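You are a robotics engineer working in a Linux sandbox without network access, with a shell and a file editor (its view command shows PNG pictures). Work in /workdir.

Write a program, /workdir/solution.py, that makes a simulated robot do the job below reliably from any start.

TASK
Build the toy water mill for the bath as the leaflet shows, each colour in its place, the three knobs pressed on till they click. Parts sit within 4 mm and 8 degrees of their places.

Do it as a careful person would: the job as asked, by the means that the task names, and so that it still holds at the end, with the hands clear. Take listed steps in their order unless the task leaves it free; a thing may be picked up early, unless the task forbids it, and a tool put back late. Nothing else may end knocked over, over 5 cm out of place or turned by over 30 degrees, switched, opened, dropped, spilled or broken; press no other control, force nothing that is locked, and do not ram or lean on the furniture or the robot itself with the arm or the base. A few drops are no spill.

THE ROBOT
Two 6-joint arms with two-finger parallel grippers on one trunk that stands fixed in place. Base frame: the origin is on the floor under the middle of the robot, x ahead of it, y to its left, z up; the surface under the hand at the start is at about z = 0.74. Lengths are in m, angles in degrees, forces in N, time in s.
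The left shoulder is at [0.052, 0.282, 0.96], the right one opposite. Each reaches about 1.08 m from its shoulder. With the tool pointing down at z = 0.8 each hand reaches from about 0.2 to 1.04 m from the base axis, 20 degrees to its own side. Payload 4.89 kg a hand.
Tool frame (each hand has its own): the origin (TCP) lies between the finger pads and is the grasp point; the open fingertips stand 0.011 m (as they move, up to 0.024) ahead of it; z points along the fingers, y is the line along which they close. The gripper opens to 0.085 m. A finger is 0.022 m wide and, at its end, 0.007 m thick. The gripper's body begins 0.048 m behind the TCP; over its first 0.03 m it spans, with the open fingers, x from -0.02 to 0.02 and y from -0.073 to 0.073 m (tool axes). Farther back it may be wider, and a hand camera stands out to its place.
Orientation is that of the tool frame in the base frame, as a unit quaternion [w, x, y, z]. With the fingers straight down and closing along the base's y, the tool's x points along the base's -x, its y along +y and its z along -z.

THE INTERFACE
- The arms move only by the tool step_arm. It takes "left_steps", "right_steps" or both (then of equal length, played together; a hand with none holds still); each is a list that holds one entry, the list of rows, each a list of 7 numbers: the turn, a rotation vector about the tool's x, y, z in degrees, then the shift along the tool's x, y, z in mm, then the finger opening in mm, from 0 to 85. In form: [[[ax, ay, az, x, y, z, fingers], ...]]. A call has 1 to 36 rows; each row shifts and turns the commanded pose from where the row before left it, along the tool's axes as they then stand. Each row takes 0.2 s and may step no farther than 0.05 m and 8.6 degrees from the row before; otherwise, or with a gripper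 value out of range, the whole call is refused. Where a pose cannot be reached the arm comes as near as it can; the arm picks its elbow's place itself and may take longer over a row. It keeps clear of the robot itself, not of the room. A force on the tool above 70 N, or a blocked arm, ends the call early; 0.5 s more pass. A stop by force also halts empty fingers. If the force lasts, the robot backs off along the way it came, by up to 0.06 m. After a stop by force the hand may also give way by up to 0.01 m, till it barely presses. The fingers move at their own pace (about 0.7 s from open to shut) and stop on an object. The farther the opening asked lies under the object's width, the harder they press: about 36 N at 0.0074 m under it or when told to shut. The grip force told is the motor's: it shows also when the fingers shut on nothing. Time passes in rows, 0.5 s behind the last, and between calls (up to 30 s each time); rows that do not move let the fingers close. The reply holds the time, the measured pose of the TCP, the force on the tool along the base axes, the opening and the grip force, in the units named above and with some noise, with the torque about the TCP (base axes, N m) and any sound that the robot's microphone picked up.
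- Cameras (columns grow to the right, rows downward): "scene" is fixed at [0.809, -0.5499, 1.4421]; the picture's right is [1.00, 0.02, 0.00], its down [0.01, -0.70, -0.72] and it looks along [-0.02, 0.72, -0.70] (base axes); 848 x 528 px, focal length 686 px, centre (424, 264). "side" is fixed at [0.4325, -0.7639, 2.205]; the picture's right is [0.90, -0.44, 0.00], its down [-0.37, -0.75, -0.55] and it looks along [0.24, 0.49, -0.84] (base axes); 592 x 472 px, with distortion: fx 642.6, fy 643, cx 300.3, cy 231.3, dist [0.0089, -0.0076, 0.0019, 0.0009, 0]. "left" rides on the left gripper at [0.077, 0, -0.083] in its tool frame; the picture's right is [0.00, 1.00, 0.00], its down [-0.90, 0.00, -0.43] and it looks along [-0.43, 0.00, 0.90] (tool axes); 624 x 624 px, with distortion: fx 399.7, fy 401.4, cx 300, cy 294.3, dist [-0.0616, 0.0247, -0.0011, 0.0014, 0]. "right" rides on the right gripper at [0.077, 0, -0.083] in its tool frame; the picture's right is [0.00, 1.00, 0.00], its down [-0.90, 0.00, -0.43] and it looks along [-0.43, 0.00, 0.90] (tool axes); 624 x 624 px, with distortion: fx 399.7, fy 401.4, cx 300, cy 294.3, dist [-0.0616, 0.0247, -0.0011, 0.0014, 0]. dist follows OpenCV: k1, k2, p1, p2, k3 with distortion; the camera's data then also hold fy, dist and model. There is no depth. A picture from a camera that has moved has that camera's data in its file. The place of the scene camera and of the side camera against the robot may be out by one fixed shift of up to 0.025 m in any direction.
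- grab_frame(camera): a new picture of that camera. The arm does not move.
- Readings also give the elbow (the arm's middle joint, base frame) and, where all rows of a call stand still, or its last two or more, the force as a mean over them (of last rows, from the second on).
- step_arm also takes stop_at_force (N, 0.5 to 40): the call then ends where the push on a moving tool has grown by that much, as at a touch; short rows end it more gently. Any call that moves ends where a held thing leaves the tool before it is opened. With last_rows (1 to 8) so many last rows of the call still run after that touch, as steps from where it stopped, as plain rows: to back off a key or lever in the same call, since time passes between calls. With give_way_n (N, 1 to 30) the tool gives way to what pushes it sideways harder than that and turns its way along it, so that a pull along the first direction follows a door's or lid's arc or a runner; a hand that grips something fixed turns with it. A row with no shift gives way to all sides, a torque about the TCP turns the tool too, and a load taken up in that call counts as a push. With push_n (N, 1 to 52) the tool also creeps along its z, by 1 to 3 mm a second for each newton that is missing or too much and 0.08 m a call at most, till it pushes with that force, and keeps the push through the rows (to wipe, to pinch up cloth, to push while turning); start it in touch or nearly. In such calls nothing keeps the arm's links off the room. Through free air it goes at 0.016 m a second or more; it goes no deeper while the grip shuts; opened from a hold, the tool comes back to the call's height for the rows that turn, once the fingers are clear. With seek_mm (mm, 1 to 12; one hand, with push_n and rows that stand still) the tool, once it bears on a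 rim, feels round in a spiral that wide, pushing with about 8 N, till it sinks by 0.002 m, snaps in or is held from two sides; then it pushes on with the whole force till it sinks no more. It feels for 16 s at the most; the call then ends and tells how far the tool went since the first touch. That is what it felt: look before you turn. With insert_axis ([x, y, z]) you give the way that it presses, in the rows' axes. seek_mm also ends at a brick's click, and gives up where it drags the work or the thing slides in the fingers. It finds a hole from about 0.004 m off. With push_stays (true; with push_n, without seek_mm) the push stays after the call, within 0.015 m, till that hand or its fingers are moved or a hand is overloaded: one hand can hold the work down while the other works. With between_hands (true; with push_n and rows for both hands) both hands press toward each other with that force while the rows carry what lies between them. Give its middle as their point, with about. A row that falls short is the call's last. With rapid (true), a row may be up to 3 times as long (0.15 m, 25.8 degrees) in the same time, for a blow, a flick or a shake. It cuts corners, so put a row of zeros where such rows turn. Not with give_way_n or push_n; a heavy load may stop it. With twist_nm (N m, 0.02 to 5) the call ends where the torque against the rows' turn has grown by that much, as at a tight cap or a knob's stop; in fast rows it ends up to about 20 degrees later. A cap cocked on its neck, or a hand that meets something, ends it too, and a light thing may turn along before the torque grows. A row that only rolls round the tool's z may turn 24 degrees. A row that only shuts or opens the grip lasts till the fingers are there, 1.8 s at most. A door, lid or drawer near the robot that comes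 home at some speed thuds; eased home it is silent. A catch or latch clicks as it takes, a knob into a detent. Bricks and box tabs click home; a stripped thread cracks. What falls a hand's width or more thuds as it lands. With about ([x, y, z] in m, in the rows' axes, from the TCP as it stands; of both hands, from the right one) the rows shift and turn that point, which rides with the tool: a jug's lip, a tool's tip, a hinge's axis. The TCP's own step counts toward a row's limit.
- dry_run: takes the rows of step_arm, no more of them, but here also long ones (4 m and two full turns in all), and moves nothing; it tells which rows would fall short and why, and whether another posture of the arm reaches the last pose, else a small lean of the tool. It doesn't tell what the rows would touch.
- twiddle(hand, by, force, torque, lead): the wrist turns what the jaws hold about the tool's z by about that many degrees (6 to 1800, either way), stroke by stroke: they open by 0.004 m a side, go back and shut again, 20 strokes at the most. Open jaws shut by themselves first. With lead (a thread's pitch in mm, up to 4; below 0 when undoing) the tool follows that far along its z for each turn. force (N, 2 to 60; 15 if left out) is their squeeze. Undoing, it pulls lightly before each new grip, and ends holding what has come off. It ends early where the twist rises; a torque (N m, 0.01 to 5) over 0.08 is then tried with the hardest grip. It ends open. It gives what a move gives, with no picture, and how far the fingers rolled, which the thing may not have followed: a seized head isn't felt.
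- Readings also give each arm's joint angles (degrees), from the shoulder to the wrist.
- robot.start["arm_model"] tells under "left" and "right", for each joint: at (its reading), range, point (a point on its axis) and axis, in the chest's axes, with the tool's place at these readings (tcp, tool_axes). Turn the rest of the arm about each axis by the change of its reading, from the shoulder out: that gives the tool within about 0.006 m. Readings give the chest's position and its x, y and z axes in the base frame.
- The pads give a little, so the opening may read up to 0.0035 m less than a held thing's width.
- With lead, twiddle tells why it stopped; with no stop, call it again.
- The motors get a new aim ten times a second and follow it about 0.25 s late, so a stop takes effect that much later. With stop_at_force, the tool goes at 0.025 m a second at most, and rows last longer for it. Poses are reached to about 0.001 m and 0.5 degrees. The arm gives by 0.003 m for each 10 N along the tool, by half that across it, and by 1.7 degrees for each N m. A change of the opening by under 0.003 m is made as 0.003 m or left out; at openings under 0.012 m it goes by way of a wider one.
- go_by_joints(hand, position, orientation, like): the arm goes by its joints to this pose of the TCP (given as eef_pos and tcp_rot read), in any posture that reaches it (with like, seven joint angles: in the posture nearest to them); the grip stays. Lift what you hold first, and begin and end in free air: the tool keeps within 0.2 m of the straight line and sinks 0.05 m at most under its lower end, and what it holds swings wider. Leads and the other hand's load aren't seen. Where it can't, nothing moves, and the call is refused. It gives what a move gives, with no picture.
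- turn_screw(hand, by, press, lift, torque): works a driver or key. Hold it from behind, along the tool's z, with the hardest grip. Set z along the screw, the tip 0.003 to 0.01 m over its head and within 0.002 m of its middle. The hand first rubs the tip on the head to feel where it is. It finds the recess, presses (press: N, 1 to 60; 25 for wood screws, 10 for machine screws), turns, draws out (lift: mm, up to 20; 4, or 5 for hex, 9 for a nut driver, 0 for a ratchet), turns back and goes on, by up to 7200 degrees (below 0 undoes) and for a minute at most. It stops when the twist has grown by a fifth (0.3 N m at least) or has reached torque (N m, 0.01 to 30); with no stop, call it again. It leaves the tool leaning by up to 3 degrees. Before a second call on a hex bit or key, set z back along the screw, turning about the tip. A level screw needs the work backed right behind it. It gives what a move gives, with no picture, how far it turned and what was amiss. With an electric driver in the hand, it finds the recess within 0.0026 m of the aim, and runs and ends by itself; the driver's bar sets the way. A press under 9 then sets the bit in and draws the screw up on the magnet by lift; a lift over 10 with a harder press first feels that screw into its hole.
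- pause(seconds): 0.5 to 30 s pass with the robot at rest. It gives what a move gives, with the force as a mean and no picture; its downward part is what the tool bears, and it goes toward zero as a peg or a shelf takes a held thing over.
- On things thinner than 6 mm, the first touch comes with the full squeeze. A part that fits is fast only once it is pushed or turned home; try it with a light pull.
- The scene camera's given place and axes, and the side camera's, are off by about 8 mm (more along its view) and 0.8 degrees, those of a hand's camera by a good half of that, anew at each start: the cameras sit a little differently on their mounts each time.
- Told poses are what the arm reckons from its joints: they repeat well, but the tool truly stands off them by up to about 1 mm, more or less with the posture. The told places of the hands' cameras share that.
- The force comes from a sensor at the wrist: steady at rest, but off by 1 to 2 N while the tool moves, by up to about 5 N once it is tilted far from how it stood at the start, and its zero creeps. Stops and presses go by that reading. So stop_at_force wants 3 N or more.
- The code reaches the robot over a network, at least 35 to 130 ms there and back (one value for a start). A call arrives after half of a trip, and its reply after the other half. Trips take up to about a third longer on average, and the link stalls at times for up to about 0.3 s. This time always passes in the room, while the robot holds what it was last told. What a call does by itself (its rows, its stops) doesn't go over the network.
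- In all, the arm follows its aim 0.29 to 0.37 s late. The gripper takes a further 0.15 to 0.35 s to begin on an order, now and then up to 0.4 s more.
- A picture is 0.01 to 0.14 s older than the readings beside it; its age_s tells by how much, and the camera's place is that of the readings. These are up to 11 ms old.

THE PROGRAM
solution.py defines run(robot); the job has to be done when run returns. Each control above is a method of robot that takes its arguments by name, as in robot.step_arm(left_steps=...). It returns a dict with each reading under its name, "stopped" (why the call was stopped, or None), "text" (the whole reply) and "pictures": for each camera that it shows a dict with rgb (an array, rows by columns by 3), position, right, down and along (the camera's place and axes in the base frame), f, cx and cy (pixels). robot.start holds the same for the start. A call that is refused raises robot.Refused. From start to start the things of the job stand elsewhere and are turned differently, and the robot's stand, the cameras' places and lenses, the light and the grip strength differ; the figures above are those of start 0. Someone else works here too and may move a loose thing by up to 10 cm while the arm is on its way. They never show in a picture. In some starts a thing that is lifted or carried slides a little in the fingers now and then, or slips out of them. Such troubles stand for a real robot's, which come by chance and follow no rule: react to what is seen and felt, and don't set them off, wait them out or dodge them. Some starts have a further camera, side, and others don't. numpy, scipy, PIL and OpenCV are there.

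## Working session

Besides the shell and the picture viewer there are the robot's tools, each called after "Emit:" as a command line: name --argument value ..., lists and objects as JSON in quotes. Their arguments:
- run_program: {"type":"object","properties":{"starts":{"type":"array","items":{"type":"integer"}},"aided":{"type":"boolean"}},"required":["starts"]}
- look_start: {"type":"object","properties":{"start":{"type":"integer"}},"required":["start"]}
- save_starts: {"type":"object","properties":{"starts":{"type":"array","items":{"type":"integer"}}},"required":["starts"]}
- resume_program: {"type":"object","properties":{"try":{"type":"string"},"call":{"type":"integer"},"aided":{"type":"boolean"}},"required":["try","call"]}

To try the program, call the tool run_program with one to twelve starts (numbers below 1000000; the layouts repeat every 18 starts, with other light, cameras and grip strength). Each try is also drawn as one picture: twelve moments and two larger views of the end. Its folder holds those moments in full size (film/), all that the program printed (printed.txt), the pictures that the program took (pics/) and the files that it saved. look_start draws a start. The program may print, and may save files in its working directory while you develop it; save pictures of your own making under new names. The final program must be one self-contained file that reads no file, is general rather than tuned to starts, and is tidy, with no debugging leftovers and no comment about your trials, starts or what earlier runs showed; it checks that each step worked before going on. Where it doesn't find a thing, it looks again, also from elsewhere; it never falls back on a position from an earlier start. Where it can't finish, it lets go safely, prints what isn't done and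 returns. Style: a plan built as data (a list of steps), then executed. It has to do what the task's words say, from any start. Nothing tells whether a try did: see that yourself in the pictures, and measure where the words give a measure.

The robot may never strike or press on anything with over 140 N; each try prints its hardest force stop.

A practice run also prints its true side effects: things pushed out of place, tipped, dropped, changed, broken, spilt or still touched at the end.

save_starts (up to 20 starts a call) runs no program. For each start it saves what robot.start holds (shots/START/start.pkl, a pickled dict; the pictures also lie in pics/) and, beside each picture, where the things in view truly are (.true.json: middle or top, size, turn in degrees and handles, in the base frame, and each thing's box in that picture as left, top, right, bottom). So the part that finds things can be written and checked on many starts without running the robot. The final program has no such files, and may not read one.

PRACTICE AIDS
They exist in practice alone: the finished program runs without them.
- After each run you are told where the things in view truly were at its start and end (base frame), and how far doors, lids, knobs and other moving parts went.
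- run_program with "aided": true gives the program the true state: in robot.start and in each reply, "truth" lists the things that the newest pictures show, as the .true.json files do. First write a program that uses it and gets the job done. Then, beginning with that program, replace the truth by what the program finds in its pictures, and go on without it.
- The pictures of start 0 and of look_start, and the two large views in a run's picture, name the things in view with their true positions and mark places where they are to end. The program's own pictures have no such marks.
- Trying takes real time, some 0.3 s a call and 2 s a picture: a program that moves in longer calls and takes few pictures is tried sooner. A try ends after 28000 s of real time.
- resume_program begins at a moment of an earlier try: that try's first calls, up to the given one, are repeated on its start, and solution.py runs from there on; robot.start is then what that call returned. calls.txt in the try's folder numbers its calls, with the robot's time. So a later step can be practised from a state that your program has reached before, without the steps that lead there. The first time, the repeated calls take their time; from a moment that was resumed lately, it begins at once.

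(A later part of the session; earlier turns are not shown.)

```bash
cd /workdir; cat src/00*.py src/10*.py src/15*.py src/20*.py
```

```text
import itertools
from dataclasses import dataclass, field
from functools import cached_property, lru_cache

import cv2
import numpy as np
from scipy import ndimage
from scipy.spatial import ConvexHull, Delaunay, cKDTree
from scipy.spatial.transform import Rotation

# ---------------------------------------------------------------------------------------------
# Geometry. Lengths are in mm, angles in degrees, poses are 4 x 4 matrices.
# ---------------------------------------------------------------------------------------------

X, Y, Z = np.eye(3)


def shift(x=0.0, y=0.0, z=0.0):
    pose = np.eye(4)
    pose[:3, 3] = x, y, z
    return pose


def turn(axis, degrees=1.0):
    pose = np.eye(4)
    pose[:3, :3] = cv2.Rodrigues(np.radians(np.asarray(axis, float) * degrees))[0]
    return pose


def inverse(pose):
    back = np.eye(4)
    back[:3, :3] = pose[:3, :3].T
    back[:3, 3] = -pose[:3, :3].T @ pose[:3, 3]
    return back


def apply(pose, points):
    return np.asarray(points) @ pose[:3, :3].T + pose[:3, 3]


def apply_each(poses, points):
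    return np.float32(points) @ np.float32(poses[:, :3, :3]).transpose(0, 2, 1) + np.float32(poses[:, None, :3, 3])


def moved(pose, step, pivot=None):
    """The pose after a step (shift, rotation vector) in its parent's axes, turning about a pivot."""
    pivot = pose[:3, 3] if pivot is None else pivot
    return shift(*(pivot + step[:3])) @ turn(step[3:]) @ shift(*-pivot) @ pose


def step_between(start, end):
    spin = Rotation.from_matrix(end[:3, :3] @ start[:3, :3].T).as_rotvec(degrees=True)
    return np.r_[end[:3, 3] - start[:3, 3], spin]


def norm(vectors):
    return np.linalg.norm(vectors, axis=-1)


def unit(vectors):
    return vectors / np.maximum(norm(vectors), 1e-12)[..., None]


def angle(a, b):
    return np.degrees(np.arccos(np.clip(unit(a) @ unit(b), -1, 1)))


def swing(start, end):
    """The least turn that takes one direction to another."""
    axis = np.cross(start, end)
    return turn(unit(axis) if norm(axis) > 1e-9 else X, angle(start, end))


def heading(vector):
    return np.degrees(np.arctan2(vector[1], vector[0]))


def wrapped(degrees, period=360):
    return (degrees + period / 2) % period - period / 2


def circle(radius, sides, centre=(0, 0), first=0.0, sweep=360.0):
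    angles = np.radians(first + np.linspace(0, sweep, sides, endpoint=sweep < 360))
    return np.c_[np.cos(angles), np.sin(angles)] * radius + centre


def skin(rings):
    """Triangles that join closed, counter-clockwise rings of points, from the bottom outward and up."""
    low, high = np.array(rings[:-1]), np.array(rings[1:])
    low_next, high_next = np.roll(low, -1, 1), np.roll(high, -1, 1)
    halves = np.stack([low, low_next, high_next], 2), np.stack([low, high_next, high], 2)
    return np.concatenate(halves).reshape(-1, 3, 3)


def level(ring, z):
    return np.c_[ring, np.full(len(ring), z)]


def lathe(profile, sides=20):
    """A turned body from its (radius, z) profile."""
    return skin([level(circle(radius, sides), z) for radius, z in profile])


def prism(outline, low, high, holes=()):
    """An upright prism on a counter-clockwise outline."""
    loops = [np.array(outline, float)] + [hole[::-1] for hole in holes]
    points = np.vstack(loops)

    def inside(point):
        return sum(cv2.pointPolygonTest(np.float32(loop), tuple(point), False) > 0 for loop in loops) == 1

    caps = [points[corners] for corners in Delaunay(points).simplices if inside(points[corners].mean(0))]
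    walls = [skin([level(loop, low), level(loop, high)]) for loop in loops]
    return np.vstack([[level(cap, high) for cap in caps], [level(cap[::-1], low) for cap in caps], *walls])


def box(low, high):
    (x0, y0, z0), (x1, y1, z1) = low, high
    return prism([(x0, y0), (x1, y0), (x1, y1), (x0, y1)], z0, z1)


class Mesh:
    """Closed pieces of triangles. Plain pieces don't have the thing's colour."""

    def __init__(self, pieces, plain=()):
        faces = np.vstack([*pieces, *plain])
        coloured = np.arange(len(faces)) < sum(map(len, pieces))
        normals = np.cross(faces[:, 1] - faces[:, 0], faces[:, 2] - faces[:, 0])
        real = norm(normals) > 1e-6
        self.faces, self.coloured = faces[real], coloured[real]
        self.normals, self.areas = unit(normals[real]), norm(normals[real]) / 2
        corners = faces.reshape(-1, 3)
        self.low, self.high = corners.min(0), corners.max(0)
        self.middle = (self.low + self.high) / 2
        self.radius = norm(corners - self.middle).max()

    @cached_property
    def edges(self):
        """Points along the coloured pieces' ridges: (point, direction, the two faces' normals)."""
        waiting, rows = {}, []
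        for index in np.flatnonzero(self.coloured):
            corners = [tuple(corner) for corner in np.round(self.faces[index], 4)]
            for a, b in zip(corners, corners[1:] + corners[:1]):
                other = waiting.pop((b, a), None)
                if other is None:
                    waiting[a, b] = index
                    continue
                along, normals = np.subtract(b, a), self.normals[[index, other]]
                if np.cross(*normals) @ unit(along) > 0.02:
                    count = int(np.ceil(norm(along) / 2))
                    rows += [(a + along * (k + 0.5) / count, unit(along), *normals) for k in range(count)]
        return np.array(rows).transpose(1, 0, 2)

    @lru_cache(maxsize=None)
    def surface(self, spacing):
        """Evenly spread points on the surface, and whether each lies on a coloured piece."""
        random = np.random.default_rng(0)
        count = int(12 * self.areas.sum() / spacing ** 2)
        chosen = random.choice(len(self.faces), count, p=self.areas / self.areas.sum())
        points = np.einsum("nk,nkj->nj", random.dirichlet([0.6] * 3, count), self.faces[chosen])
        _, first = np.unique(np.round((points - self.middle) / spacing), axis=0, return_index=True)
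        return points[first], self.coloured[chosen[first]]

    @cached_property
    def hull(self):
        return ConvexHull(np.unique(np.round(self.faces.reshape(-1, 3), 4), axis=0))

    @cached_property
    def mass_centre(self):
        volumes = np.linalg.det(self.faces)
        return volumes @ self.faces.sum(1) / (4 * volumes.sum())

    def cast(self, pose, eye, rays):
        """How far each unit ray from the eye runs to the mesh (inf for a miss), and the face it meets."""
        eye, rays = apply(inverse(pose), eye), rays @ pose[:3, :3]
        depth, face = np.full(len(rays), np.inf), np.zeros(len(rays), int)
        near = np.flatnonzero(norm(np.cross(rays, self.middle - eye)) < self.radius)
        front = np.flatnonzero(np.einsum("nj,nj->n", eye - self.faces[:, 0], self.normals) > 1e-3)
        if len(near) and len(front):
            a, b, c = np.linalg.inv(self.faces[front] - eye).transpose(2, 1, 0).astype(np.float32)
            a, b, c = (rays[near].astype(np.float32) @ corner for corner in (a, b, c))
            nearness = np.where(np.minimum(np.minimum(a, b), c) >= 0, a + b + c, 0)
            face[near] = front[nearness.argmax(1)]
            with np.errstate(divide="ignore"):
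                depth[near] = 1 / nearness.max(1)
        return depth, face


# ---------------------------------------------------------------------------------------------
# The kit, and the plan of its leaflet.
# ---------------------------------------------------------------------------------------------

TABLE = 740.0
PLATE_TOP, BRIDGE_THICKNESS, PILLAR_BODY, SPIGOT, SPINNER_HEIGHT = 14.0, 8.0, 74.0, 8.0, 14.0
FORK_HEIGHT, AXLE_HEIGHT = 42.0, 35.0
BUOY_PEG = (88.0, -44.0, PLATE_TOP)


@dataclass(frozen=True)
class Grip:
    """Where the pads take a part: their middle, the line along which they close, and the width."""
    middle: tuple
    across: tuple
    width: float


@dataclass(frozen=True, eq=False)
class Shape:
    """A part's body, the turns that leave it as it is, and its grips."""
    mesh: Mesh
    twins: np.ndarray
    grips: tuple = ()
    turned: bool = False

    @cached_property
    def rests(self):
        """The ways in which it can lie on a level top at z = 0, the upright one first."""
        hull, centre, sides = self.mesh.hull, self.mesh.mass_centre, []
        for plane in sorted(np.unique(np.round(hull.equations, 5), axis=0), key=lambda plane: plane[2]):
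            rest = shift(z=-plane[3]) @ swing(plane[:3], -Z)
            corners = apply(rest, hull.points[hull.vertices])
            foot = cv2.convexHull(np.float32(corners[corners[:, 2] < 0.05, :2]))
            *over, height = apply(rest, centre)
            steady = cv2.pointPolygonTest(foot, over, True) > 0.08 * height
            downs = self.twins[:, :3, :3] @ plane[:3]
            if steady and all((downs @ other).max() < 0.985 for other, _ in sides):
                sides.append((plane[:3], rest))
        return [shift(*-apply(rest, self.mesh.middle)[:2]) @ rest for _, rest in sides]


def turns(axis, count):
    return np.array([turn(axis, 360 * k / count) for k in range(count)])


def round_shape(pieces, grips, plain=()):
    grips = tuple(Grip((0, 0, height), (0, 1, 0), width) for height, width in grips)
    return Shape(Mesh(pieces, plain), turns(Z, 24), grips, turned=True)


def peg(x, y, z):
    return apply(shift(x, y, z), lathe([(0, 0), (5.9, 0), (5.9, 15.5), (4.5, 17), (0, 17)], 14))


def fork(x, z):
    side = [(18, 0), (10.5, FORK_HEIGHT), (6.5, FORK_HEIGHT), (3.5, FORK_HEIGHT - 4), (3.5, AXLE_HEIGHT - 3)]
    cheek = side + [(-across, up) for across, up in side[::-1]]
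    return [apply(shift(x, 0, z) @ turn(X, 90), prism(cheek, low, low + 6)) for low in (18, -24)]


def base():
    def rim(inset, z):
        corners = zip([(99, 29.2), (-99, 29.2), (-99, -29.2), (99, -29.2)], range(0, 360, 90))
        return level(np.vstack([circle(35.7 - inset, 7, centre, first, 90) for centre, first in corners]), z)

    rims = [rim(0, 6.8), rim(0, PLATE_TOP - 2), rim(2, PLATE_TOP)]
    plate = skin([rims[0] * Z, *rims, rims[-1] * Z])
    pegs = [peg(x, 0, PLATE_TOP) for x in (-100, 0, 100)] + [peg(*BUOY_PEG)]
    foot = box((-100, -30, 0), (100, 30, 6.8))
    return Shape(Mesh([plate, *pegs, *fork(-50, PLATE_TOP), *fork(50, PLATE_TOP)], [foot]), turns(Z, 1))


def bridge(half_length, holes, forks, middle):
    edge = [(-half_length, -25), (half_length, -25), (half_length, 25), (-half_length, 25)]
    plate = prism(edge, 0, BRIDGE_THICKNESS, [circle(radius, 18, (x, 0)) for x, radius in holes])
    cheeks = [cheek for x in forks for cheek in fork(x, BRIDGE_THICKNESS)]
    grips = tuple(Grip((middle, 0, BRIDGE_THICKNESS / 2), (0, side, 0), 50) for side in ((1, -1) if forks else (1,)))
    return Shape(Mesh([plate, *cheeks]), turns(Z, 1) if forks else with_flips(turns(Z, 2), 4), grips)


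def with_flips(twins, height):
    return np.vstack([twins, twins @ shift(z=height) @ turn(X, 180) @ shift(z=-height)])


def wheel():
    paddles = [apply(spoke, box((3, -14.8, -1), (28.8, 14.8, 1))) for spoke in turns(Y, 6)]
    disc = lathe([(0, 15), (19.8, 15), (19.8, 16.5), (0, 16.5)], 24)
    axle = apply(turn(X, 90), lathe([(0, -29), (3, -29), (3, 29), (0, 29)], 10))
    mesh = Mesh(paddles + [apply(turn(X, side), disc) for side in (90, -90)], [axle])
    grips = Grip((0, 0, 0), (1, 0, 0), 57.6), Grip((0, 0, 0), (0, 1, 0), 58), Grip((0, 0, 14), (0, 1, 0), 33)
    return Shape(mesh, with_flips(turns(Y, 6), 0), grips)


def spinner():
    hub = lathe([(6.5, 0), (11.2, 0), (11.2, SPINNER_HEIGHT), (6.5, SPINNER_HEIGHT), (6.5, 0)])
    blades = [apply(spoke, box((10, -1, 1.3), (25.8, 1, 12.7))) for spoke in turns(Z, 4)]
    return Shape(Mesh([hub, *blades]), with_flips(turns(Z, 4), 7), (Grip((0, 0, 7), (0, 1, 0), 51.6),))


def pillar(height):
    profile = [(0, 0), (10.8, 0), (10.8, PILLAR_BODY), (5.9, PILLAR_BODY), (5.9, height - 1.5), (4.4, height)]
    return round_shape([lathe(profile + [(0, height)])], [(60, 21.6)])


def funnel(neck, radius, band, height):
    outside = [(0, 0), (11, 0), (11, SPIGOT), (neck, SPIGOT), (radius, band), (radius, height)]
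    inside = [(radius - 2, height), (radius - 2, height - 6), (3, SPIGOT + 3), (0, SPIGOT + 3)]
    return round_shape([lathe(outside + inside, 32)], [((band + height) / 2, 2 * radius)])


def buoy():
    body = lathe([(0, 0), (13.9, 0), (13.9, 19.2), (9.9, 26), (0, 26)])
    lamp = lathe([(0, 36), (6.5, 36), (6.45, 42.7), (2, 47), (0, 47)])
    return round_shape([body, lamp], [(11, 27.8)], [lathe([(0, 26.01), (9.9, 26.01), (6.5, 35.99), (0, 35.99)])])


def knob():
    return round_shape([lathe([(0, 0), (10.8, 0), (10.8, 15), (8, 19.5), (3, 21.3), (0, 21.3)])], [(8, 21.6)])


def sieve():
    profile = [(0, 0), (25, 0), (25, 3), (7, 3), (7, 24.5), (5.5, 26), (0, 26)]
    return round_shape([lathe(profile, 32)], [(16, 14), (1.5, 50)])


WHEEL, KNOB = wheel(), knob()
# Each kind's colour and shape, in the order in which they are looked for: the large ones first.
KINDS = {
    "base": ("blue", base()),
    "long bridge": ("yellow", bridge(120, [(-100, 6.8), (-50, 7), (0, 6.8), (50, 12.5), (100, 6.8)], [-50], -8)),
    "short bridge": ("red", bridge(70, [(-50, 6.8), (0, 12.5), (50, 6.8)], [], 0)),
    "purple pillar": ("purple", pillar(108)),
    "orange pillar": ("orange", pillar(98)),
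    "green pillar": ("green", pillar(93)),
    "red wheel": ("red", WHEEL),
    "yellow wheel": ("yellow", WHEEL),
    "pink wheel": ("pink", WHEEL),
    "large funnel": ("blue", funnel(16.1, 28, 32, 44)),
    "small funnel": ("green", funnel(15.6, 20, 25, 36)),
    "buoy": ("red", buoy()),
    "spinner": ("teal", spinner()),
    "sieve": ("white", sieve()),
    "red knob": ("red", KNOB),
    "white knob": ("white", KNOB),
}


@dataclass(frozen=True)
class Step:
    """One part to add: its place in the base's frame, and the parts that take it."""
    name: str
    kind: str
    place: tuple
    on: tuple
    clicks: bool = False


LOWER_DECK = PLATE_TOP + PILLAR_BODY + BRIDGE_THICKNESS
UPPER_DECK = LOWER_DECK + PILLAR_BODY + BRIDGE_THICKNESS
PLAN = [
    Step("red wheel", "red wheel", (-50, 0, PLATE_TOP + AXLE_HEIGHT), ("base",)),
    Step("yellow wheel", "yellow wheel", (50, 0, PLATE_TOP + AXLE_HEIGHT), ("base",)),
    Step("buoy", "buoy", BUOY_PEG, ("base",)),
    Step("left orange pillar", "orange pillar", (-100, 0, PLATE_TOP), ("base",)),
    Step("middle orange pillar", "orange pillar", (0, 0, PLATE_TOP), ("base",)),
    Step("purple pillar", "purple pillar", (100, 0, PLATE_TOP), ("base",)),
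    Step("long bridge", "long bridge", (0, 0, LOWER_DECK - BRIDGE_THICKNESS),
         ("left orange pillar", "middle orange pillar", "purple pillar")),
    Step("pink wheel", "pink wheel", (-50, 0, LOWER_DECK + AXLE_HEIGHT), ("long bridge",)),
    Step("spinner", "spinner", (100, 0, LOWER_DECK), ("purple pillar",)),
    Step("small funnel", "small funnel", (50, 0, LOWER_DECK - SPIGOT), ("long bridge",)),
    Step("red knob", "red knob", (100, 0, LOWER_DECK + SPINNER_HEIGHT), ("purple pillar",), clicks=True),
    Step("left green pillar", "green pillar", (-100, 0, LOWER_DECK), ("left orange pillar",)),
    Step("middle green pillar", "green pillar", (0, 0, LOWER_DECK), ("middle orange pillar",)),
    Step("short bridge", "short bridge", (-50, 0, UPPER_DECK - BRIDGE_THICKNESS),
         ("left green pillar", "middle green pillar")),
    Step("left white knob", "white knob", (-100, 0, UPPER_DECK), ("left green pillar",), clicks=True),
    Step("middle white knob", "white knob", (0, 0, UPPER_DECK), ("middle green pillar",), clicks=True),
    Step("large funnel", "large funnel", (-50, 0, UPPER_DECK - SPIGOT), ("short bridge",)),
    Step("sieve", "sieve", (-50, 0, UPPER_DECK + 30), ("large funnel",)),
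]


@dataclass(eq=False)
class Part:
    """One piece of the kit, and its pose as far as that is known."""
    kind: str
    pose: np.ndarray = None

    def __post_init__(self):
        self.colour, self.shape = KINDS[self.kind]
        self.mesh = self.shape.mesh

    @property
    def middle(self):
        return apply(self.pose, self.mesh.middle)


# ---------------------------------------------------------------------------------------------
# The hand, in its tool frame.
# ---------------------------------------------------------------------------------------------

DOWN = turn(Y, 180)
NOMINAL_MOUNT = shift(76.9, 0, -83) @ turn(Y, -25.51) @ turn(Z, 90)
PAD_LENGTH, PAD_HALF_WIDTH, PAD_THICKNESS = 37.5, 11.0, 7.5
PALM, BODY = ((-11, -18, -70), (11, 18, -47)), ((-24, -40, -100), (24, 40, -58))
REAR = [((-62, -45, -175), (42, 45, -78)), ((20, -22, -120), (100, 22, -64)), ((-55, -55, -300), (55, 55, -175))]
# Edges that the hand's camera sees against the table: two ends, and the direction that leads outward.
# A finger's edges are measured from the middle of its pad's tip.
FINGER_EDGES = [((-11, 0, -35), (-11, 0, -7), -Y), ((-7, 0.13, 0), (5, 0.13, 0), -Y),
                ((9.12, 1, -1.2), (9.12, 5, -1.2), X), ((7, 13.3, -12), (7, 13.3, -30), Y)]
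PALM_EDGES = [((8.93, 9, -48), (8.93, 14.5, -48), X), ((8.05, 6.5, -48), (5.35, 1.5, -48), X - Y / 2)]


def tip_reach(opening):
    """How far the fingertips stand ahead of the TCP: they swing on links as they close."""
    return np.sqrt(57.5 ** 2 - (opening / 2 - 5.7) ** 2) - 33.0


def finger_boxes(opening):
    """One finger (the one at +y) as boxes: pad, its holder, and the links."""
    inner, tip = opening / 2, tip_reach(opening)
    return [((-PAD_HALF_WIDTH, inner, tip - PAD_LENGTH), (PAD_HALF_WIDTH, inner + PAD_THICKNESS, tip)),
            ((-8, inner + 7, tip - 40), (8, inner + 14, tip - 8)),
            ((-20, inner + 1, tip - 58), (20, inner + 15, tip - 37)),
            ((-14, inner + 7, tip - 58), (14, inner + 32, tip - 40)),
            ((-20, 6 + inner * 0.3, -85), (20, 54 + inner * 0.45, tip - 56))]


def mirrored(low, high):
    return (low[0], -high[1], low[2]), (high[0], -low[1], high[2])


@lru_cache(maxsize=None)
def hand_meshes(opening):
    """What of the hand can hide things from its camera."""
    pad, *links = finger_boxes(opening)
    finger = [pad] + [(np.subtract(low, 1), np.add(high, 1)) for low, high in links]
    return [Mesh([box(*corners) for corners in finger]), Mesh([box(*mirrored(*corners)) for corners in finger]),
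            Mesh([box(*PALM), box(*BODY)])]


@lru_cache(maxsize=None)
def hand_points(opening):
    """Points on the hand that can meet something from above, densest at the fingertips."""
    pad, holder, *links = finger_boxes(opening)
    fingers = [(pad, 4), (holder, 7)] + [(link, 10) for link in links]
    boxes = fingers + [(mirrored(*corners), spacing) for corners, spacing in fingers]
    boxes += [(PALM, 7), (BODY, 12)] + [(corners, 18) for corners in REAR]
    points = []
    for (low, high), spacing in boxes:
        axes = [np.linspace(a, b, int(np.ceil((b - a) / spacing)) + 1) for a, b in zip(low, high)]
        grid = np.stack(np.meshgrid(*axes), -1).reshape(-1, 3)
        points.append(grid[np.isclose(grid[:, 2], high[2]) | np.isclose(grid[:, 0], low[0])
                           | np.isclose(grid[:, 0], high[0])])
    return np.vstack(points)


def hand_edges(opening):
    """Points on the edges of the hand that its camera sees, and the directions that lead outward."""
    tip = np.array([0, opening / 2, tip_reach(opening)])
    lines = [(np.linspace(a, b, 12) + tip, out) for a, b, out in FINGER_EDGES]
    lines += [(np.linspace(a, b, 12), out) for a, b, out in PALM_EDGES if opening > 35]
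    points, out = np.vstack([line for line, _ in lines]), np.repeat([out for _, out in lines], 12, axis=0)
    along = np.repeat([line[-1] - line[0] for line, _ in lines], 12, axis=0)
    across = unit(np.cross(along, points - NOMINAL_MOUNT[:3, 3]))
    across *= np.sign(np.sum(across * out, 1))[:, None]
    return np.vstack([points, points * [1, -1, 1]]), np.vstack([across, across * [1, -1, 1]])cat: 'src/00*.py': No such file or directory
```

```bash
cd /workdir; cat src/30*.py src/40*.py
```

```text
# ---------------------------------------------------------------------------------------------
# Pictures: colours, outlines and the fit of a pose to them.
# ---------------------------------------------------------------------------------------------

TABLE_TINT = np.array([0.75, 0.70, 0.61], np.float32)
# Per colour: its hue and the saturation at which it begins to count, in light and in deep shade; its hues' range.
HUES = {"red": ((4, 0.36), (-2, 0.86), 11), "orange": ((27, 0.55), (3, 0.9), 9), "yellow": ((52, 0.4), (20, 0.95), 10),
        "green": ((108, 0.26), (118, 0.4), 36), "teal": ((181, 0.26), (156, 0.4), 18),
        "blue": ((214, 0.26), (230, 0.4), 20), "purple": ((268, 0.22), (294, 0.22), 28),
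        "pink": ((333, 0.22), (353, 0.4), 16)}


def ramp(values, low, high):
    return np.clip((values - low) / (high - low), 0, 1)


def sample(image, pixels):
    pixels = np.float32(pixels)
    return cv2.remap(image, pixels[..., 0], pixels[..., 1], cv2.INTER_LINEAR, borderMode=cv2.BORDER_REPLICATE)


class View:
    """A hand camera's picture, with the tool's pose and the finger opening at that time."""

    def __init__(self, picture, tool, arm, opening):
        self.rgb, self.tool, self.arm, self.opening = picture["rgb"], tool, arm, opening
        self.focus = np.array([picture["f"], picture.get("fy", picture["f"])])
        self.centre = np.array([picture["cx"], picture["cy"]])
        self.distortion = np.array(picture.get("dist", np.zeros(5)))
        self.lens = np.array([[self.focus[0], 0, self.centre[0]], [0, self.focus[1], self.centre[1]], [0, 0, 1]])
        self.carried, self.maps = None, {}

    @property
    def camera(self):
        return self.tool @ self.arm.mount

    def rays(self):
        """The directions of a coarse grid of pixels, row by row."""
        rows, columns = np.mgrid[1.5:self.rgb.shape[0]:4, 1.5:self.rgb.shape[1]:4]
        flat = cv2.undistortPoints(np.c_[columns.ravel(), rows.ravel()][:, None], self.lens, self.distortion)
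        return unit(np.c_[flat[:, 0], np.ones(len(flat))]) @ self.camera[:3, :3].T

    def cover(self, bodies):
        """The pixels that the (mesh, pose) pairs fill, with a small margin."""
        rays, (height, width) = self.rays(), self.rgb.shape[:2]
        met = np.zeros(len(rays), np.uint8)
        for mesh, pose in bodies:
            met |= np.isfinite(mesh.cast(pose, self.camera[:3, 3], rays)[0])
        coarse = met.reshape(-1, (width + 2) // 4)
        return cv2.dilate(cv2.resize(coarse, (width, height), interpolation=cv2.INTER_NEAREST), np.ones((7, 7))) > 0

    @property
    def hand(self):
        return [(mesh, self.tool) for mesh in hand_meshes(round(self.opening))]

    def around(self, part, parts):
        """The other parts in this picture, with the one that the hand carried."""
        return [other for other in [*parts, self.carried] if other not in (part, None)]

    def project(self, points):
        """Pixels of points; those far outside the lens's field land far outside the picture."""
        local = apply(inverse(self.camera), points)
        flat = local[..., :2] / np.maximum(local[..., 2:], 1e-3)
        flat = np.clip(flat, -1.5, 1.5)
        x, y = flat[..., 0], flat[..., 1]
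        k1, k2, p1, p2, k3 = self.distortion
        r2 = x * x + y * y
        scale = 1 + r2 * (k1 + r2 * (k2 + r2 * k3))
        bent = np.stack([x * scale + 2 * p1 * x * y + p2 * (r2 + 2 * x * x),
                         y * scale + 2 * p2 * x * y + p1 * (r2 + 2 * y * y)], -1)
        return bent * self.focus + self.centre

    def shows(self, pixels, margin=0):
        return np.all((pixels > margin) & (pixels < np.array(self.rgb.shape[1::-1]) - 1 - margin), -1)

    @cached_property
    def image(self):
        return cv2.GaussianBlur(np.float32(self.rgb) * self.arm.gain / 255, (0, 0), 0.6)

    @cached_property
    def hsv(self):
        return cv2.split(cv2.cvtColor(cv2.GaussianBlur(self.image, (0, 0), 0.6), cv2.COLOR_RGB2HSV))

    def colour(self, name):
        """How surely each pixel has the colour, from 0 to 1."""
        if name not in self.maps:
            hue, saturation, value = self.hsv
            if name == "white":
                share = ramp(saturation, 0.16, 0.09) * ramp(value, 0.2, 0.35)
            elif name == "dark":
                share = ramp(value, 0.52, 0.42)
            else:
                (light, shade, width), dimness = HUES[name], np.exp(-4 * value)
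                middle, least = (a + (b - a) * dimness for a, b in zip(light, shade))
                share = ramp(np.abs(wrapped(hue - middle)), width + 3, width - 3)
                share = share * ramp(saturation, least - 0.06, least + 0.06) * ramp(saturation * value, 0.03, 0.07)
            self.maps[name] = np.float32(share)
        return self.maps[name]

    def find_edges(self, pixels, normals, colour, reach):
        """How far along each outward normal the colour's edge lies, in pixels, and how clear it is."""
        steps = np.arange(-reach - 4.5, reach + 4.6, 0.5)
        lines = pixels[:, None] + steps[:, None] * normals[:, None]
        sideways = normals[:, None, ::-1] * [1, -1]
        shades = sum(sample(self.image, lines + k * sideways) for k in (-1, 0, 1)) / 3
        too_dark = 0.7 * ramp(shades.max(-1), 0.2, 0.12)
        share = ndimage.uniform_filter1d(np.maximum(sample(self.colour(colour), lines), too_dark), 5, axis=1)
        change = np.roll(shades, -1, 1) - np.roll(shades, 1, 1)
        slope = norm(change - 0.4 * change.mean(-1, keepdims=True))
        leaving = np.roll(share, 6, 1) - np.roll(share, -6, 1)
        peak = (slope >= np.roll(slope, 1, 1)) & (slope > np.roll(slope, -1, 1)) & (np.abs(steps) <= reach)
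        clearness = peak * ramp(slope, 0.004, 0.05) * ramp(leaving, 0.15, 0.7)
        rank = clearness * slope ** 0.5 * (1 - 0.5 * (steps / reach) ** 2)
        rows, best = np.arange(len(pixels)), np.clip(rank.argmax(1), 1, len(steps) - 2)
        before, here, after = (slope[rows, best + k] for k in (-1, 0, 1))
        fine = (after - before) / np.maximum(2 * (2 * here - before - after), 1e-9)
        return steps[best] + 0.5 * np.clip(fine, -1, 1), clearness[rows, best]


def outline(part, pose, view, others):
    """Points of the part's visible outline in its own frame, and the directions that lead out of it."""
    mesh, eye = part.mesh, view.camera[:3, 3]
    points, along, first, second = mesh.edges
    to_eye = apply(inverse(pose), eye) - points
    facing_first, facing_second = (np.sum(normal * to_eye, 1) > 0 for normal in (first, second))
    keep = np.flatnonzero((facing_first != facing_second) & (norm(np.cross(along, unit(to_eye))) > 0.3))
    pixels = view.project(apply(pose, points[keep]))
    keep = keep[view.shows(pixels, 8)]
    out = unit(np.cross(along[keep], to_eye[keep]))
    out *= np.sign(np.sum(out * (first[keep] + second[keep]), 1))[:, None]
    out *= norm(to_eye[keep])[:, None] / view.focus[0]
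    probes = apply(pose, points[keep] + np.multiply.outer([-2.2, 0.4, 3.0], out))
    rays, depth = unit(probes - eye).reshape(-1, 3), norm(to_eye[keep])
    own, face = (result.reshape(3, -1) for result in mesh.cast(pose, eye, rays))
    front = np.where(facing_first[keep, None], first[keep], second[keep])
    clean = np.isfinite(own[0]) & np.isinf(own[1:]).all(0) & mesh.coloured[face[0]]
    clean &= np.sum(mesh.normals[face[0]] * front, 1) > 0.35
    hands = [(shape, place, None) for shape, place in view.hand]
    for shape, place, colour in hands + [(other.mesh, other.pose, other.colour) for other in view.around(part, others)]:
        rest = np.tile(clean, 3)
        met = shape.cast(place, eye, rays[rest])[0].reshape(3, -1).min(0, initial=np.inf)
        clean[clean] = np.isinf(met) if colour == part.colour else met > depth[clean]
    keep, out = keep[clean], out[clean]
    _, spread = np.unique(np.round(view.project(apply(pose, points[keep])) / 3), axis=0, return_index=True)
    return points[keep[spread]], out[spread]


def measure_edges(view, colour, points, out, reach):
    """For points on edges: pixels moved outward per mm of shift, the gap to the picture's edge, its clearness."""
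    if not len(points):
        return np.zeros((0, 3)), np.zeros(0), np.zeros(0)
    pixels = view.project(points)
    rate = np.stack([view.project(points + 0.05 * axis) - pixels for axis in (X, Y, Z)], -1) / 0.05
    normals = unit(np.einsum("nij,nj->ni", rate, out))
    return np.einsum("ni,nij->nj", normals, rate), *view.find_edges(pixels, normals, colour, reach)


def robust_step(rows, so_far, freedom, reach):
    """Solves rows of (six slopes, gap, weight), discounting strays and allowing for blur that swells outlines.

    Gives the step, the gaps that are left, and the step's uncertainty.
    """
    slopes, gaps, trust = np.c_[rows[:, :6], np.ones(len(rows))], rows[:, 6], rows[:, 7]
    trust = trust / max(2, trust.sum() / 30)
    prior, change = np.diag(np.r_[freedom, 0.5] ** -2.0), np.zeros(7)
    for scale in np.geomspace(reach, max(0.6, reach / 6), 8):
        weights = 4 * trust / (1 + ((gaps - slopes @ change) / scale) ** 2) ** 2
        information = slopes.T * weights @ slopes + prior
        change = np.linalg.solve(information, slopes.T * weights @ gaps - prior @ np.r_[so_far, 0])
    return change[:6], gaps - slopes @ change, np.sqrt(np.diag(np.linalg.inv(information)))[:6]


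@dataclass
class Fit:
    """A fitted pose, how many outline points should show, how many do, and the pose's uncertainty."""
    pose: np.ndarray
    expected: int
    count: int
    spread: np.ndarray

    @property
    def support(self):
        return self.count / max(self.expected, 1)


def fit_part(part, pose, views, others, freedom, reaches=(10, 5, 2.5), axes=np.eye(3)):
    """Moves a pose till the part's outline lies on the pictures' edges.

    freedom holds the expected errors of the given pose: three shifts and three turns about the part's middle.
    """
    start, pivot, step = pose, apply(pose, part.mesh.middle), np.zeros(6)
    for reach in reaches:
        rows = []
        for view in views:
            points, out = outline(part, pose, view, others)
            points, out = apply(pose, points), out @ pose[:3, :3].T
            pull, gaps, clearness = measure_edges(view, part.colour, points, out, reach)
            twist = np.radians(np.cross(points - apply(pose, part.mesh.middle), pull))
            rows.append(np.c_[pull @ axes, twist @ axes, gaps, clearness])
        rows = np.vstack(rows)
        change, residues, spread = robust_step(rows, step, freedom, reach)
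        step = step + change
        pose = moved(start, np.r_[axes @ step[:3], axes @ step[3:]], pivot)
    count = int(np.sum((rows[:, 7] > 0.2) & (np.abs(residues) < 1.5)))
    return Fit(pose, len(rows), count, spread)


def coverage(part, pose, views, others):
    """The share of the part's unhidden surface that has its colour in the pictures; 0 if none is in view."""
    points, coloured = part.mesh.surface(max(3, round(part.mesh.radius / 9)))
    points, shares = apply(pose, points[coloured]), []
    for view in views:
        eye, pixels = view.camera[:3, 3], view.project(points)
        inside = view.shows(pixels, 2)
        rays, depth = unit(points[inside] - eye), norm(points[inside] - eye)
        bodies = view.hand + [(other.mesh, other.pose) for other in view.around(part, others)]
        free = part.mesh.cast(pose, eye, rays)[0] > depth - 0.5
        for mesh, place in bodies:
            free[free] = mesh.cast(place, eye, rays[free])[0] > depth[free] + 0.5
        if free.any():
            shares.append(sample(view.colour(part.colour), pixels[inside][free][None])[0])
    return np.concatenate(shares).mean() if shares else 0.0


def confirmed(part, fit, views, others):
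    """Whether the pictures bear a fit out, by its outline and by its colour."""
    return fit.support > 0.4 and fit.count >= 15 and coverage(part, fit.pose, views, others) > 0.55


# ---------------------------------------------------------------------------------------------
# Calibrating a hand's camera, and finding a part on the table.
# ---------------------------------------------------------------------------------------------

AREA_CORNER, AREA_CELLS, CELL = np.array([560.0, -380.0]), (200, 350), 3.0
ON_TABLE = (8, 8, 0.4, 0.1, 0.1, 8)


def balance_colours(arm, views):
    """Sets the camera's gains so that the table has its usual tint."""
    spots = np.mgrid[640:960:4, -250:550:4, TABLE:TABLE + 1].reshape(3, -1).T
    shades = []
    for view in views:
        pixels = view.project(spots)
        columns, rows = np.int32(pixels[view.shows(pixels)]).T
        shades.append(view.rgb[rows, columns][~view.cover(view.hand)[rows, columns]] / 255)
    shades = np.vstack(shades)
    usual = np.median(shades, 0)
    alike = norm(unit(shades) - unit(usual)) < 0.06
    arm.gain = np.float32(TABLE_TINT / np.median(shades[alike], 0))


def calibrate_mount(arm, views):
    """Finds how the camera sits on the hand from the hand's own edges; gives the share of them that fit."""
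    for reach in (45, 30, 16, 8, 4, 2.5):
        rows = []
        for view in views:
            points, out = hand_edges(view.opening)
            axes = view.tool[:3, :3]
            points = apply(view.tool, points)
            pull, gaps, clearness = measure_edges(view, "dark", points, out @ axes.T, reach)
            twist = np.radians(np.cross(points - view.camera[:3, 3], pull)) @ axes
            rows.append(np.c_[-pull @ axes, -twist, gaps, clearness][view.shows(view.project(points), 4)])
        rows, so_far = np.vstack(rows), step_between(NOMINAL_MOUNT, arm.mount)
        change, residues, _ = robust_step(rows, so_far, (5, 5, 8, 1, 1, 1), reach)
        arm.mount = moved(arm.mount, change)
    return np.mean((rows[:, 7] > 0.2) & (np.abs(residues) < 1))


def occupancy(part, views, others, heights):
    """For each height above each cell of the table, how surely the pictures show the part's colour there."""
    total = np.zeros((len(heights), *AREA_CELLS, 2), np.float32)
    for view in views:
        same = [(other.mesh, other.pose) for other in view.around(part, others) if other.colour == part.colour]
        rest = [(other.mesh, other.pose) for other in view.around(part, others) if other.colour != part.colour]
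        share = np.where(view.cover(same), 0.5, np.maximum(view.colour(part.colour), 0.45 * view.cover(rest)))
        seen = ~view.cover(view.hand)
        image = cv2.undistort(np.float32(np.dstack([share * seen, seen])), view.lens, view.distortion)
        lens = view.lens @ inverse(view.camera)[:3]
        for layer, z in zip(total, heights):
            grid = lens @ [[0, CELL, AREA_CORNER[0]], [CELL, 0, AREA_CORNER[1]], [0, 0, TABLE + z], [0, 0, 1]]
            layer += cv2.warpPerspective(image, grid, AREA_CELLS[::-1], flags=cv2.INTER_LINEAR | cv2.WARP_INVERSE_MAP)
    return (total[..., 0] + 0.01) / (total[..., 1] + 0.025)


@lru_cache(maxsize=None)
def probes(mesh):
    """Points on a body's coloured surface, and points of a shell around it."""
    points, coloured = mesh.surface(max(3, round(mesh.radius / 9)))
    random = np.random.default_rng(0)
    cloud = random.uniform(mesh.low - 8, mesh.high + 8, (6000, 3))
    outside = (cloud @ mesh.hull.equations[:, :3].T + mesh.hull.equations[:, 3]).max(1)
    return random.permutation(points[coloured])[:220], cloud[(outside > 3.5) & (outside < 7)][:220]


def guesses(part, views, others, rests, floor=0.0):
    """The poses at which the part best explains the colours in the pictures, the best first."""
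    inside, shell = probes(part.mesh)
    top = max(apply(rest, shell)[:, 2].max() for rest in rests)
    volume = occupancy(part, views, others, floor + np.arange(0, top + CELL, CELL))
    margin = int(part.mesh.radius / CELL) + 5
    cells = np.argwhere(cv2.dilate(volume.max(0), np.ones((7, 7))) > 0.7)
    volume = np.pad(volume, [(0, 0), (margin, margin), (margin, margin)], constant_values=0.3)
    strides = np.array(volume.strides) // volume.itemsize

    def mean(at, points):
        offsets = np.int64(np.round(points[points[:, 2] > -1][:, [2, 0, 1]] / CELL)) @ strides
        return volume.ravel()[((at + margin) @ strides[1:])[:, None] + offsets].mean(1)

    found = []
    for rest in rests:
        still = part.shape.turned and abs(rest[2, 2]) > 0.99
        for spin in turns(Z, 1 if still else int(np.clip(1.3 * part.mesh.radius, 24, 120))):
            pose = spin @ rest
            likely = cells[mean(cells, apply(pose, inside[:10])) > 0.55]
            scores = mean(likely, apply(pose, inside)) - mean(likely, apply(pose, shell))
            for k in np.argsort(-scores)[:150 if still else 12]:
                found.append((scores[k], shift(*(AREA_CORNER + CELL * likely[k]), TABLE + floor) @ pose))
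    best = []
    for score, pose in sorted(found, key=lambda entry: -entry[0]):
        if len(best) == 5 or score < 0.12:
            break
        if all(mismatch(part.shape, pose, other) > 4 + 0.2 * part.mesh.radius for _, other in best):
            best.append((score, pose))
    return best


def find(part, views, others, rests, floor=0.0):
    """Looks for the part anywhere on the table; gives its fit, or None."""
    def refined(pose):
        return fit_part(part, pose, views, others, ON_TABLE, (12, 6, 2.5))

    def merit(fit):
        return fit.support * np.sqrt(fit.count) * coverage(part, fit.pose, views, others)

    fits = [refined(pose) for _, pose in guesses(part, views, others, rests, floor)]
    if not fits:
        return None
    best = max(fits, key=merit)
    best = max(best, refined(turned_round(part, best.pose)), key=merit)
    return best if confirmed(part, best, views, others) else None


def turned_round(part, pose):
    return moved(pose, np.r_[0, 0, 0, 180 * Z], apply(pose, part.mesh.middle))


def buoy_peg_relief(pose, views):
    """How much the pictures change across the base's buoy peg, were the base at this pose."""
    points, changes = apply(pose, Mesh([peg(*BUOY_PEG)]).surface(1.5)[0]), []
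    for view in views:
        pixels = view.project(points)
        if view.shows(pixels, 3).all() and sample(view.colour("blue"), pixels[None]).mean() > 0.9:
            slopes = np.hypot(*np.gradient(np.log(view.hsv[2] + 0.05)))
            changes.append(sample(slopes, pixels[None]).mean())
    return np.median(changes) if changes else 0.0


def mismatch(shape, pose, other):
    """How far two poses of a shape lie apart, at its worst corner and but for its symmetry."""
    corners = np.array(list(itertools.product(*zip(shape.mesh.low, shape.mesh.high))))
    return norm(apply_each(pose @ shape.twins, corners) - apply(other, corners)).max(1).min()
```

```bash
cd /workdir; cat src/50*.py src/60*.py
```

```text
# ---------------------------------------------------------------------------------------------
# An arm: its reach and its moves.
# ---------------------------------------------------------------------------------------------

class Chain:
    """An arm's kinematics, for many postures at once."""
    JOINTS = [0, 1, 3, 4, 5, 6]
    ELBOW, PITCH, ROLL = 2, 4, 5

    def __init__(self, start, side):
        model = start["arm_model"][side]
        chest = np.eye(4)
        chest[:3, :3], chest[:3, 3] = np.transpose(start["chest axes"]), 1000 * np.array(start["chest position"])
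        self.angles, self.ranges, points, axes = (np.array(model[key], float)[self.JOINTS]
                                                  for key in ("at", "range", "point", "axis"))
        self.points, self.axes = apply(chest, 1000 * points), unit(axes @ chest[:3, :3].T)
        self.tcp = apply(chest, 1000 * np.array(model["tcp"]))
        self.tool_axes = chest[:3, :3] @ np.transpose(model["tool_axes"])

    def forward(self, angles):
        """The TCP, the tool's axes, and each joint's point and axis."""
        spin, offset = np.tile(np.eye(3), (len(angles), 1, 1)), np.zeros((len(angles), 3))
        points, axes = [], []
        for point, axis, change in zip(self.points, self.axes, np.radians(angles - self.angles).T):
            points.append(spin @ point + offset)
            axes.append(spin @ axis)
            cross = np.cross(np.eye(3), axis)
            sine, cosine = np.sin(change)[:, None, None], np.cos(change)[:, None, None]
            spin = spin @ (np.eye(3) + sine * cross + (1 - cosine) * (cross @ cross))
            offset = points[-1] - spin @ point
        return spin @ self.tcp + offset, spin @ self.tool_axes, np.stack(points, 1), np.stack(axes, 1)

    def solve(self, poses):
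        """The joint angles for tool poses, and which poses are in easy reach."""
        lever = 300.0
        angles, active = np.tile(self.angles, (len(poses), 1)), np.arange(len(poses))
        for _ in range(22):
            tcp, tool_axes, points, axes = self.forward(angles[active])
            twist = Rotation.from_matrix(poses[active, :3, :3] @ tool_axes.transpose(0, 2, 1)).as_rotvec()
            error = np.c_[poses[active, :3, 3] - tcp, lever * twist]
            rates = np.concatenate([np.cross(axes, tcp[:, None] - points), lever * axes], -1)
            change = np.linalg.solve(rates @ rates.transpose(0, 2, 1) + 50 * np.eye(6), rates @ error[..., None])
            angles[active] += np.clip(np.degrees(change[..., 0]), -25, 25)
            angles[:, self.ELBOW] = np.maximum(angles[:, self.ELBOW], 8)
            active = active[norm(error) > 0.5]
            if not len(active):
                break
        easy = np.all((angles > self.ranges[:, 0] + 12) & (angles < self.ranges[:, 1] - 8), 1)
        easy &= np.abs(angles[:, self.PITCH] - 90) < 62
        easy[active] = False
        return angles, easy

    def wrist(self, angles):
        """Points along the middle of the forearm and the wrist."""
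        elbow, forearm_end, wrist = self.forward(angles)[2].transpose(1, 0, 2)[2:5]
        return np.stack([(elbow + forearm_end) / 2, forearm_end, wrist], 1)


def path(start, waypoints, stride):
    """Poses at most a stride apart along straight legs; the wrist never winds round its far side."""
    poses = []
    for end in waypoints:
        step = step_between(start, end)
        count = int(np.ceil(max(norm(step[:3]) / stride, norm(step[3:]) / 7, 1e-6)))
        first, last = (step_between(DOWN, pose) for pose in (start, end))
        count = max(count, int(np.ceil(norm(last[3:] - first[3:]) / 7)))
        poses += [moved(DOWN, first + (last - first) * k / count) for k in range(1, count + 1)]
        start = end
    return np.array(poses)


class Arm:
    """One arm with its hand and camera. The aim is the pose last commanded."""

    def __init__(self, robot, side):
        self.robot, self.side, self.chain = robot, side, Chain(robot.start, side)
        self.mount, self.gain = NOMINAL_MOUNT, np.ones(3, np.float32)
        self.clicks = 0
        self.read(robot.start)
        self.aim, self.opening = self.pose, 85.0

    def read(self, reply):
        w, *vector = reply[f"{self.side}_tcp_rot"]
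        self.pose = shift(*1000 * np.array(reply[f"{self.side}_eef_pos"]))
        self.pose[:3, :3] = Rotation.from_quat([*vector, w]).as_matrix()
        self.width = 1000 * reply[f"{self.side}_grip_width"]
        self.force = np.array(reply.get(f"{self.side}_mean force") or reply[f"{self.side}_wrist_force"])
        self.stopped = reply["stopped"]
        self.clicks += "click" in reply["text"]

    def move(self, waypoints, stride=35.0, opening=None, **options):
        """Goes through the waypoints and tells whether it came to their end."""
        self.opening = self.opening if opening is None else float(np.clip(opening, 0, 85))
        poses = path(self.aim, waypoints, stride)
        for first in range(0, len(poses), 33):
            leg = [self.aim, *poses[first:first + 33]]
            rows = [self.row(inverse(before) @ after) for before, after in zip(leg, leg[1:])]
            rows += [self.row(np.eye(4))] * 2 * (first + 33 >= len(poses))
            self.read(self.robot.step_arm(**{f"{self.side}_steps": [rows]}, **options))
            self.aim = leg[-1]
            miss = step_between(self.aim, self.pose)
            if self.stopped or norm(miss[:3]) > 25 or norm(miss[3:]) > 5:
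                self.aim = nearest_on(leg, self.pose)
                return False
        return True

    def row(self, step):
        step = step_between(np.eye(4), step)
        return [*step[3:].tolist(), *step[:3].tolist(), self.opening]

    def grip(self, opening):
        self.opening = float(np.clip(opening, 0, 85))
        self.read(self.robot.step_arm(**{f"{self.side}_steps": [[self.row(np.eye(4))]]}))

    def trust_readings(self):
        """In free air the tool stands about where it was sent, so a lasting difference is the aim's fault."""
        miss = step_between(self.aim, self.pose)
        self.aim = moved(self.aim, miss * ramp(np.abs(miss), -1.5, 2))

    def look(self):
        picture = self.robot.grab_frame(camera=self.side)["pictures"][self.side]
        axes = np.transpose([picture["right"], picture["down"], picture["along"]])
        tool = self.pose.copy()
        tool[:3, :3] = Rotation.from_matrix(axes @ NOMINAL_MOUNT[:3, :3].T).as_matrix()
        return View(picture, tool, self, self.width)


def nearest_on(poses, pose):
    """The pose on a path that lies nearest to the given one."""
    fine = path(poses[0], poses, 0.25)
    turns_off = norm((fine[:, :3, :3] - pose[:3, :3]).reshape(-1, 9))
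    return fine[np.argmin(norm(fine[:, :3, 3] - pose[:3, 3]) + 30 * turns_off)]


# ---------------------------------------------------------------------------------------------
# Planning grasps and ways. Every part is approached and left straight from above.
# ---------------------------------------------------------------------------------------------

TRAVEL_FLOOR = TABLE + 118
TAKE_GAP, RELEASE_GAP = 6.0, 4.0
BITES = (12, 8, 6, 4, 2, 0.5)


class Mishap(Exception):
    """Something didn't go as planned."""


class Terrain:
    """The tops of parts, as obstacles for whatever comes from above."""
    CORNER, CELLS, CELL = np.array([200.0, -800.0], np.float32), (550, 800), 2.0

    def __init__(self, bodies):
        self.tops = {0: np.zeros(self.CELLS, np.float32)}
        for mesh, pose in bodies:
            points = apply(pose, mesh.surface(1.4)[0])
            np.maximum.at(self.tops[0].ravel(), self.cells(points), points[:, 2])

    def cells(self, points):
        rows, columns = (np.clip(np.int32((points[..., k] - self.CORNER[k]) / self.CELL + 0.5), 0, self.CELLS[k] - 1)
                         for k in (0, 1))
        return rows * self.CELLS[1] + columns

    def top(self, cells, margin):
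        if margin not in self.tops:
            size = 2 * round(margin / self.CELL) + 1
            form = cv2.MORPH_ELLIPSE if margin < 30 else cv2.MORPH_RECT
            self.tops[margin] = cv2.dilate(self.tops[0], cv2.getStructuringElement(form, (size, size)))
        return self.tops[margin].ravel()[cells]

    def overlaps(self, points, *margins):
        """How far each set of points has to rise to stand over all that lies within each margin of it."""
        cells = self.cells(points)
        return [(self.top(cells, margin) - points[..., 2]).max(-1) for margin in margins]

    def clear_rise(self, points):
        """How far each set of points has to rise to travel."""
        return np.maximum(np.maximum(self.overlaps(points, 20)[0] + 20, TRAVEL_FLOOR - points[..., 2].min(-1)), 0)


def raised(poses, rise):
    poses = poses.copy()
    poses[..., 2, 3] += rise
    return poses


@dataclass(frozen=True, eq=False)
class Grasp:
    """The tool's pose in a part's frame, for one of its grips."""
    grip: Grip
    tool: np.ndarray
    bite: float


@lru_cache(maxsize=None)
def grasps_of(shape):
    return [Grasp(grip, shift(*grip.middle) @ turn(Z, heading(grip.across) - 90) @ turn(Y, lean) @ DOWN
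                  @ shift(z=bite - tip_reach(grip.width)), bite)
            for grip in shape.grips for lean in np.arange(-180, 180, 7.5) for bite in BITES]


def stance_costs(arm, part, pose, tools, width, gap, terrain):
    """How awkward it is to hold the part at this pose with each tool pose; inf where it can't be done."""
    opening = round(width + 2 * gap)
    hand = hand_points(opening) + Z * (tip_reach(width) - tip_reach(opening))
    costs = np.full(len(tools), np.inf)
    upright = (tools[:, 2, 2] < -0.54) & (np.abs(tools[:, 2, 1]) < 0.2)
    unwound = np.einsum("nij,ij->n", tools[:, :3, :3], DOWN[:3, :3]) > -0.85
    live = np.flatnonzero(upright & unwound)
    live = live[apply_each(tools[live], hand[ConvexHull(hand).vertices])[..., 2].min(1) > TABLE + 1.8]
    if not len(live):
        return costs
    points = apply_each(tools[live], hand)
    touching, *near = (overlap > -1.8 for overlap in terrain.overlaps(points, 2, 4, 6, 10, 16))
    touching |= Terrain([(part.mesh, pose)]).overlaps(points, 0)[0] > -1.8
    cargo = apply(pose, part.mesh.surface(8)[0])
    rise = np.maximum(terrain.clear_rise(points), terrain.clear_rise(cargo)) + 15
    (low, easy), (high, easy_high) = arm.chain.solve(tools[live]), arm.chain.solve(raised(tools[live], rise))
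    touching |= terrain.overlaps(arm.chain.wrist(low), 70)[0] > -70
    elbow, roll = np.minimum(low, high)[:, Chain.ELBOW], low[:, Chain.ROLL]
    lean = np.degrees(np.arcsin(-tools[live, 2, 0]))
    cost = np.array([3, 1.5, 0.7, 0.3]) @ near + ((lean - 5) / 25) ** 2 + (roll / 100) ** 2
    cost += (np.maximum(35 - elbow, 0) / 14) ** 2 + (np.degrees(tools[live, 2, 1]) / 5) ** 2
    costs[live] = np.where(easy & easy_high & ~touching, cost, np.inf)
    return costs


def stances(arm, part, pose, gap, terrain):
    """For each grasp, the least cost of holding the part at this pose, and the part's frame that gives it."""
    frames, costs = pose @ part.shape.twins, []
    for grip, grasps in itertools.groupby(grasps_of(part.shape), lambda grasp: grasp.grip):
        tools = frames[None] @ np.array([grasp.tool for grasp in grasps])[:, None]
        flat = stance_costs(arm, part, pose, tools.reshape(-1, 4, 4), grip.width, gap, terrain)
        costs.append(flat.reshape(-1, len(frames)))
    costs = np.vstack(costs)
    return costs.min(1), part.shape.twins[costs.argmin(1)]


@dataclass
class Carry:
    """A way to take a part from one pose to another with one grasp. The twins turn it at both ends."""
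    cost: float
    arm: Arm
    grasp: Grasp
    start_twin: np.ndarray
    end_twin: np.ndarray
    end: np.ndarray


class Planner:
    """Finds how to carry one part among the others."""

    def __init__(self, arms, part, terrain):
        self.arms, self.part, self.terrain, self.known = arms, part, terrain, {}

    def stances(self, arm, pose, gap):
        key = arm.side, pose.tobytes(), gap
            self.known[key] = stances(arm, self.part, pose, gap, self.terrain)

    def direct(self, start, end):
        grasps, options = grasps_of(self.part.shape), []
        shallow = np.array([3 / (1 + grasp.bite / 2) for grasp in grasps])
        for arm in self.arms:
            take, start_twins = self.stances(arm, start, TAKE_GAP)
            leave, end_twins = self.stances(arm, end, RELEASE_GAP)
            costs = take + leave + shallow
            k = costs.argmin()
            options.append(Carry(costs[k], arm, grasps[k], start_twins[k], end_twins[k], end))
        return min(options, key=lambda carry: carry.cost)

    def free_spots(self, margin):
        """Places on the table with room for the part and the hand, the handiest first."""
        spots = np.mgrid[660:880:15, -200:480:15, TABLE:TABLE + 1].reshape(3, -1).T
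        spots = spots[self.terrain.top(self.terrain.cells(spots), round(self.part.mesh.radius + margin)) == 0]
        return spots[np.argsort(norm((spots - [740, 30, TABLE]) * [2, 1, 0]))]

    def first_leg(self, end):
        """The carry to begin with: to the end, or to a spot from which the end is easier to reach."""
        start = self.part.pose
        best = self.direct(start, end)
        cost = best.cost
        spots = [spot for margin in (50, 35, 20) for spot in self.free_spots(margin)[:1]]
        for spot, rest, yaw in itertools.product(spots[:2], self.part.shape.rests, (0, 90, 180, 270, 45, 225)):
            if cost < 14:
                break
            between = shift(*spot) @ turn(Z, heading(end[:, 0]) + yaw) @ rest
            first = self.direct(start, between)
            if first.cost < cost:
                both = max(first.cost, self.direct(between, end).cost) + 4
                best, cost = (first, both) if both < cost else (best, cost)
        if not np.isfinite(cost):
            raise Mishap(f"the {self.part.kind} can't be grasped where it lies")
        return best


def route(arm, goal, terrain, cargo):
    """The shortest of a few ways from the arm's aim to a goal in free air, with these points on the tool."""
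    start = raised(arm.aim, terrain.clear_rise(apply(arm.aim, cargo)))
    low, high = sorted(pose[2, 3] for pose in (start, goal))
    ways = []
    for height, back in itertools.product((low, high, high + 30, high + 60, high + 110), (0, 80, 170)):
        vias = [shift(-back, 0, max(height - pose[2, 3], 0)) @ pose for pose in (start, goal)]
        ways.append([start, *vias, goal])
    for way in sorted(ways, key=lambda way: norm(np.diff([pose[:3, 3] for pose in way], axis=0)).sum()):
        poses = path(start, way, 12)
        points = apply_each(poses, cargo)
        if terrain.overlaps(points, 14)[0].max() < -12 and points[..., 2].min() > TRAVEL_FLOOR - 25:
            angles, easy = arm.chain.solve(poses)
            if easy[3:].all() and terrain.overlaps(arm.chain.wrist(angles), 70)[0].max() < -70:
                return way
    raise Mishap("no free way was found")
```

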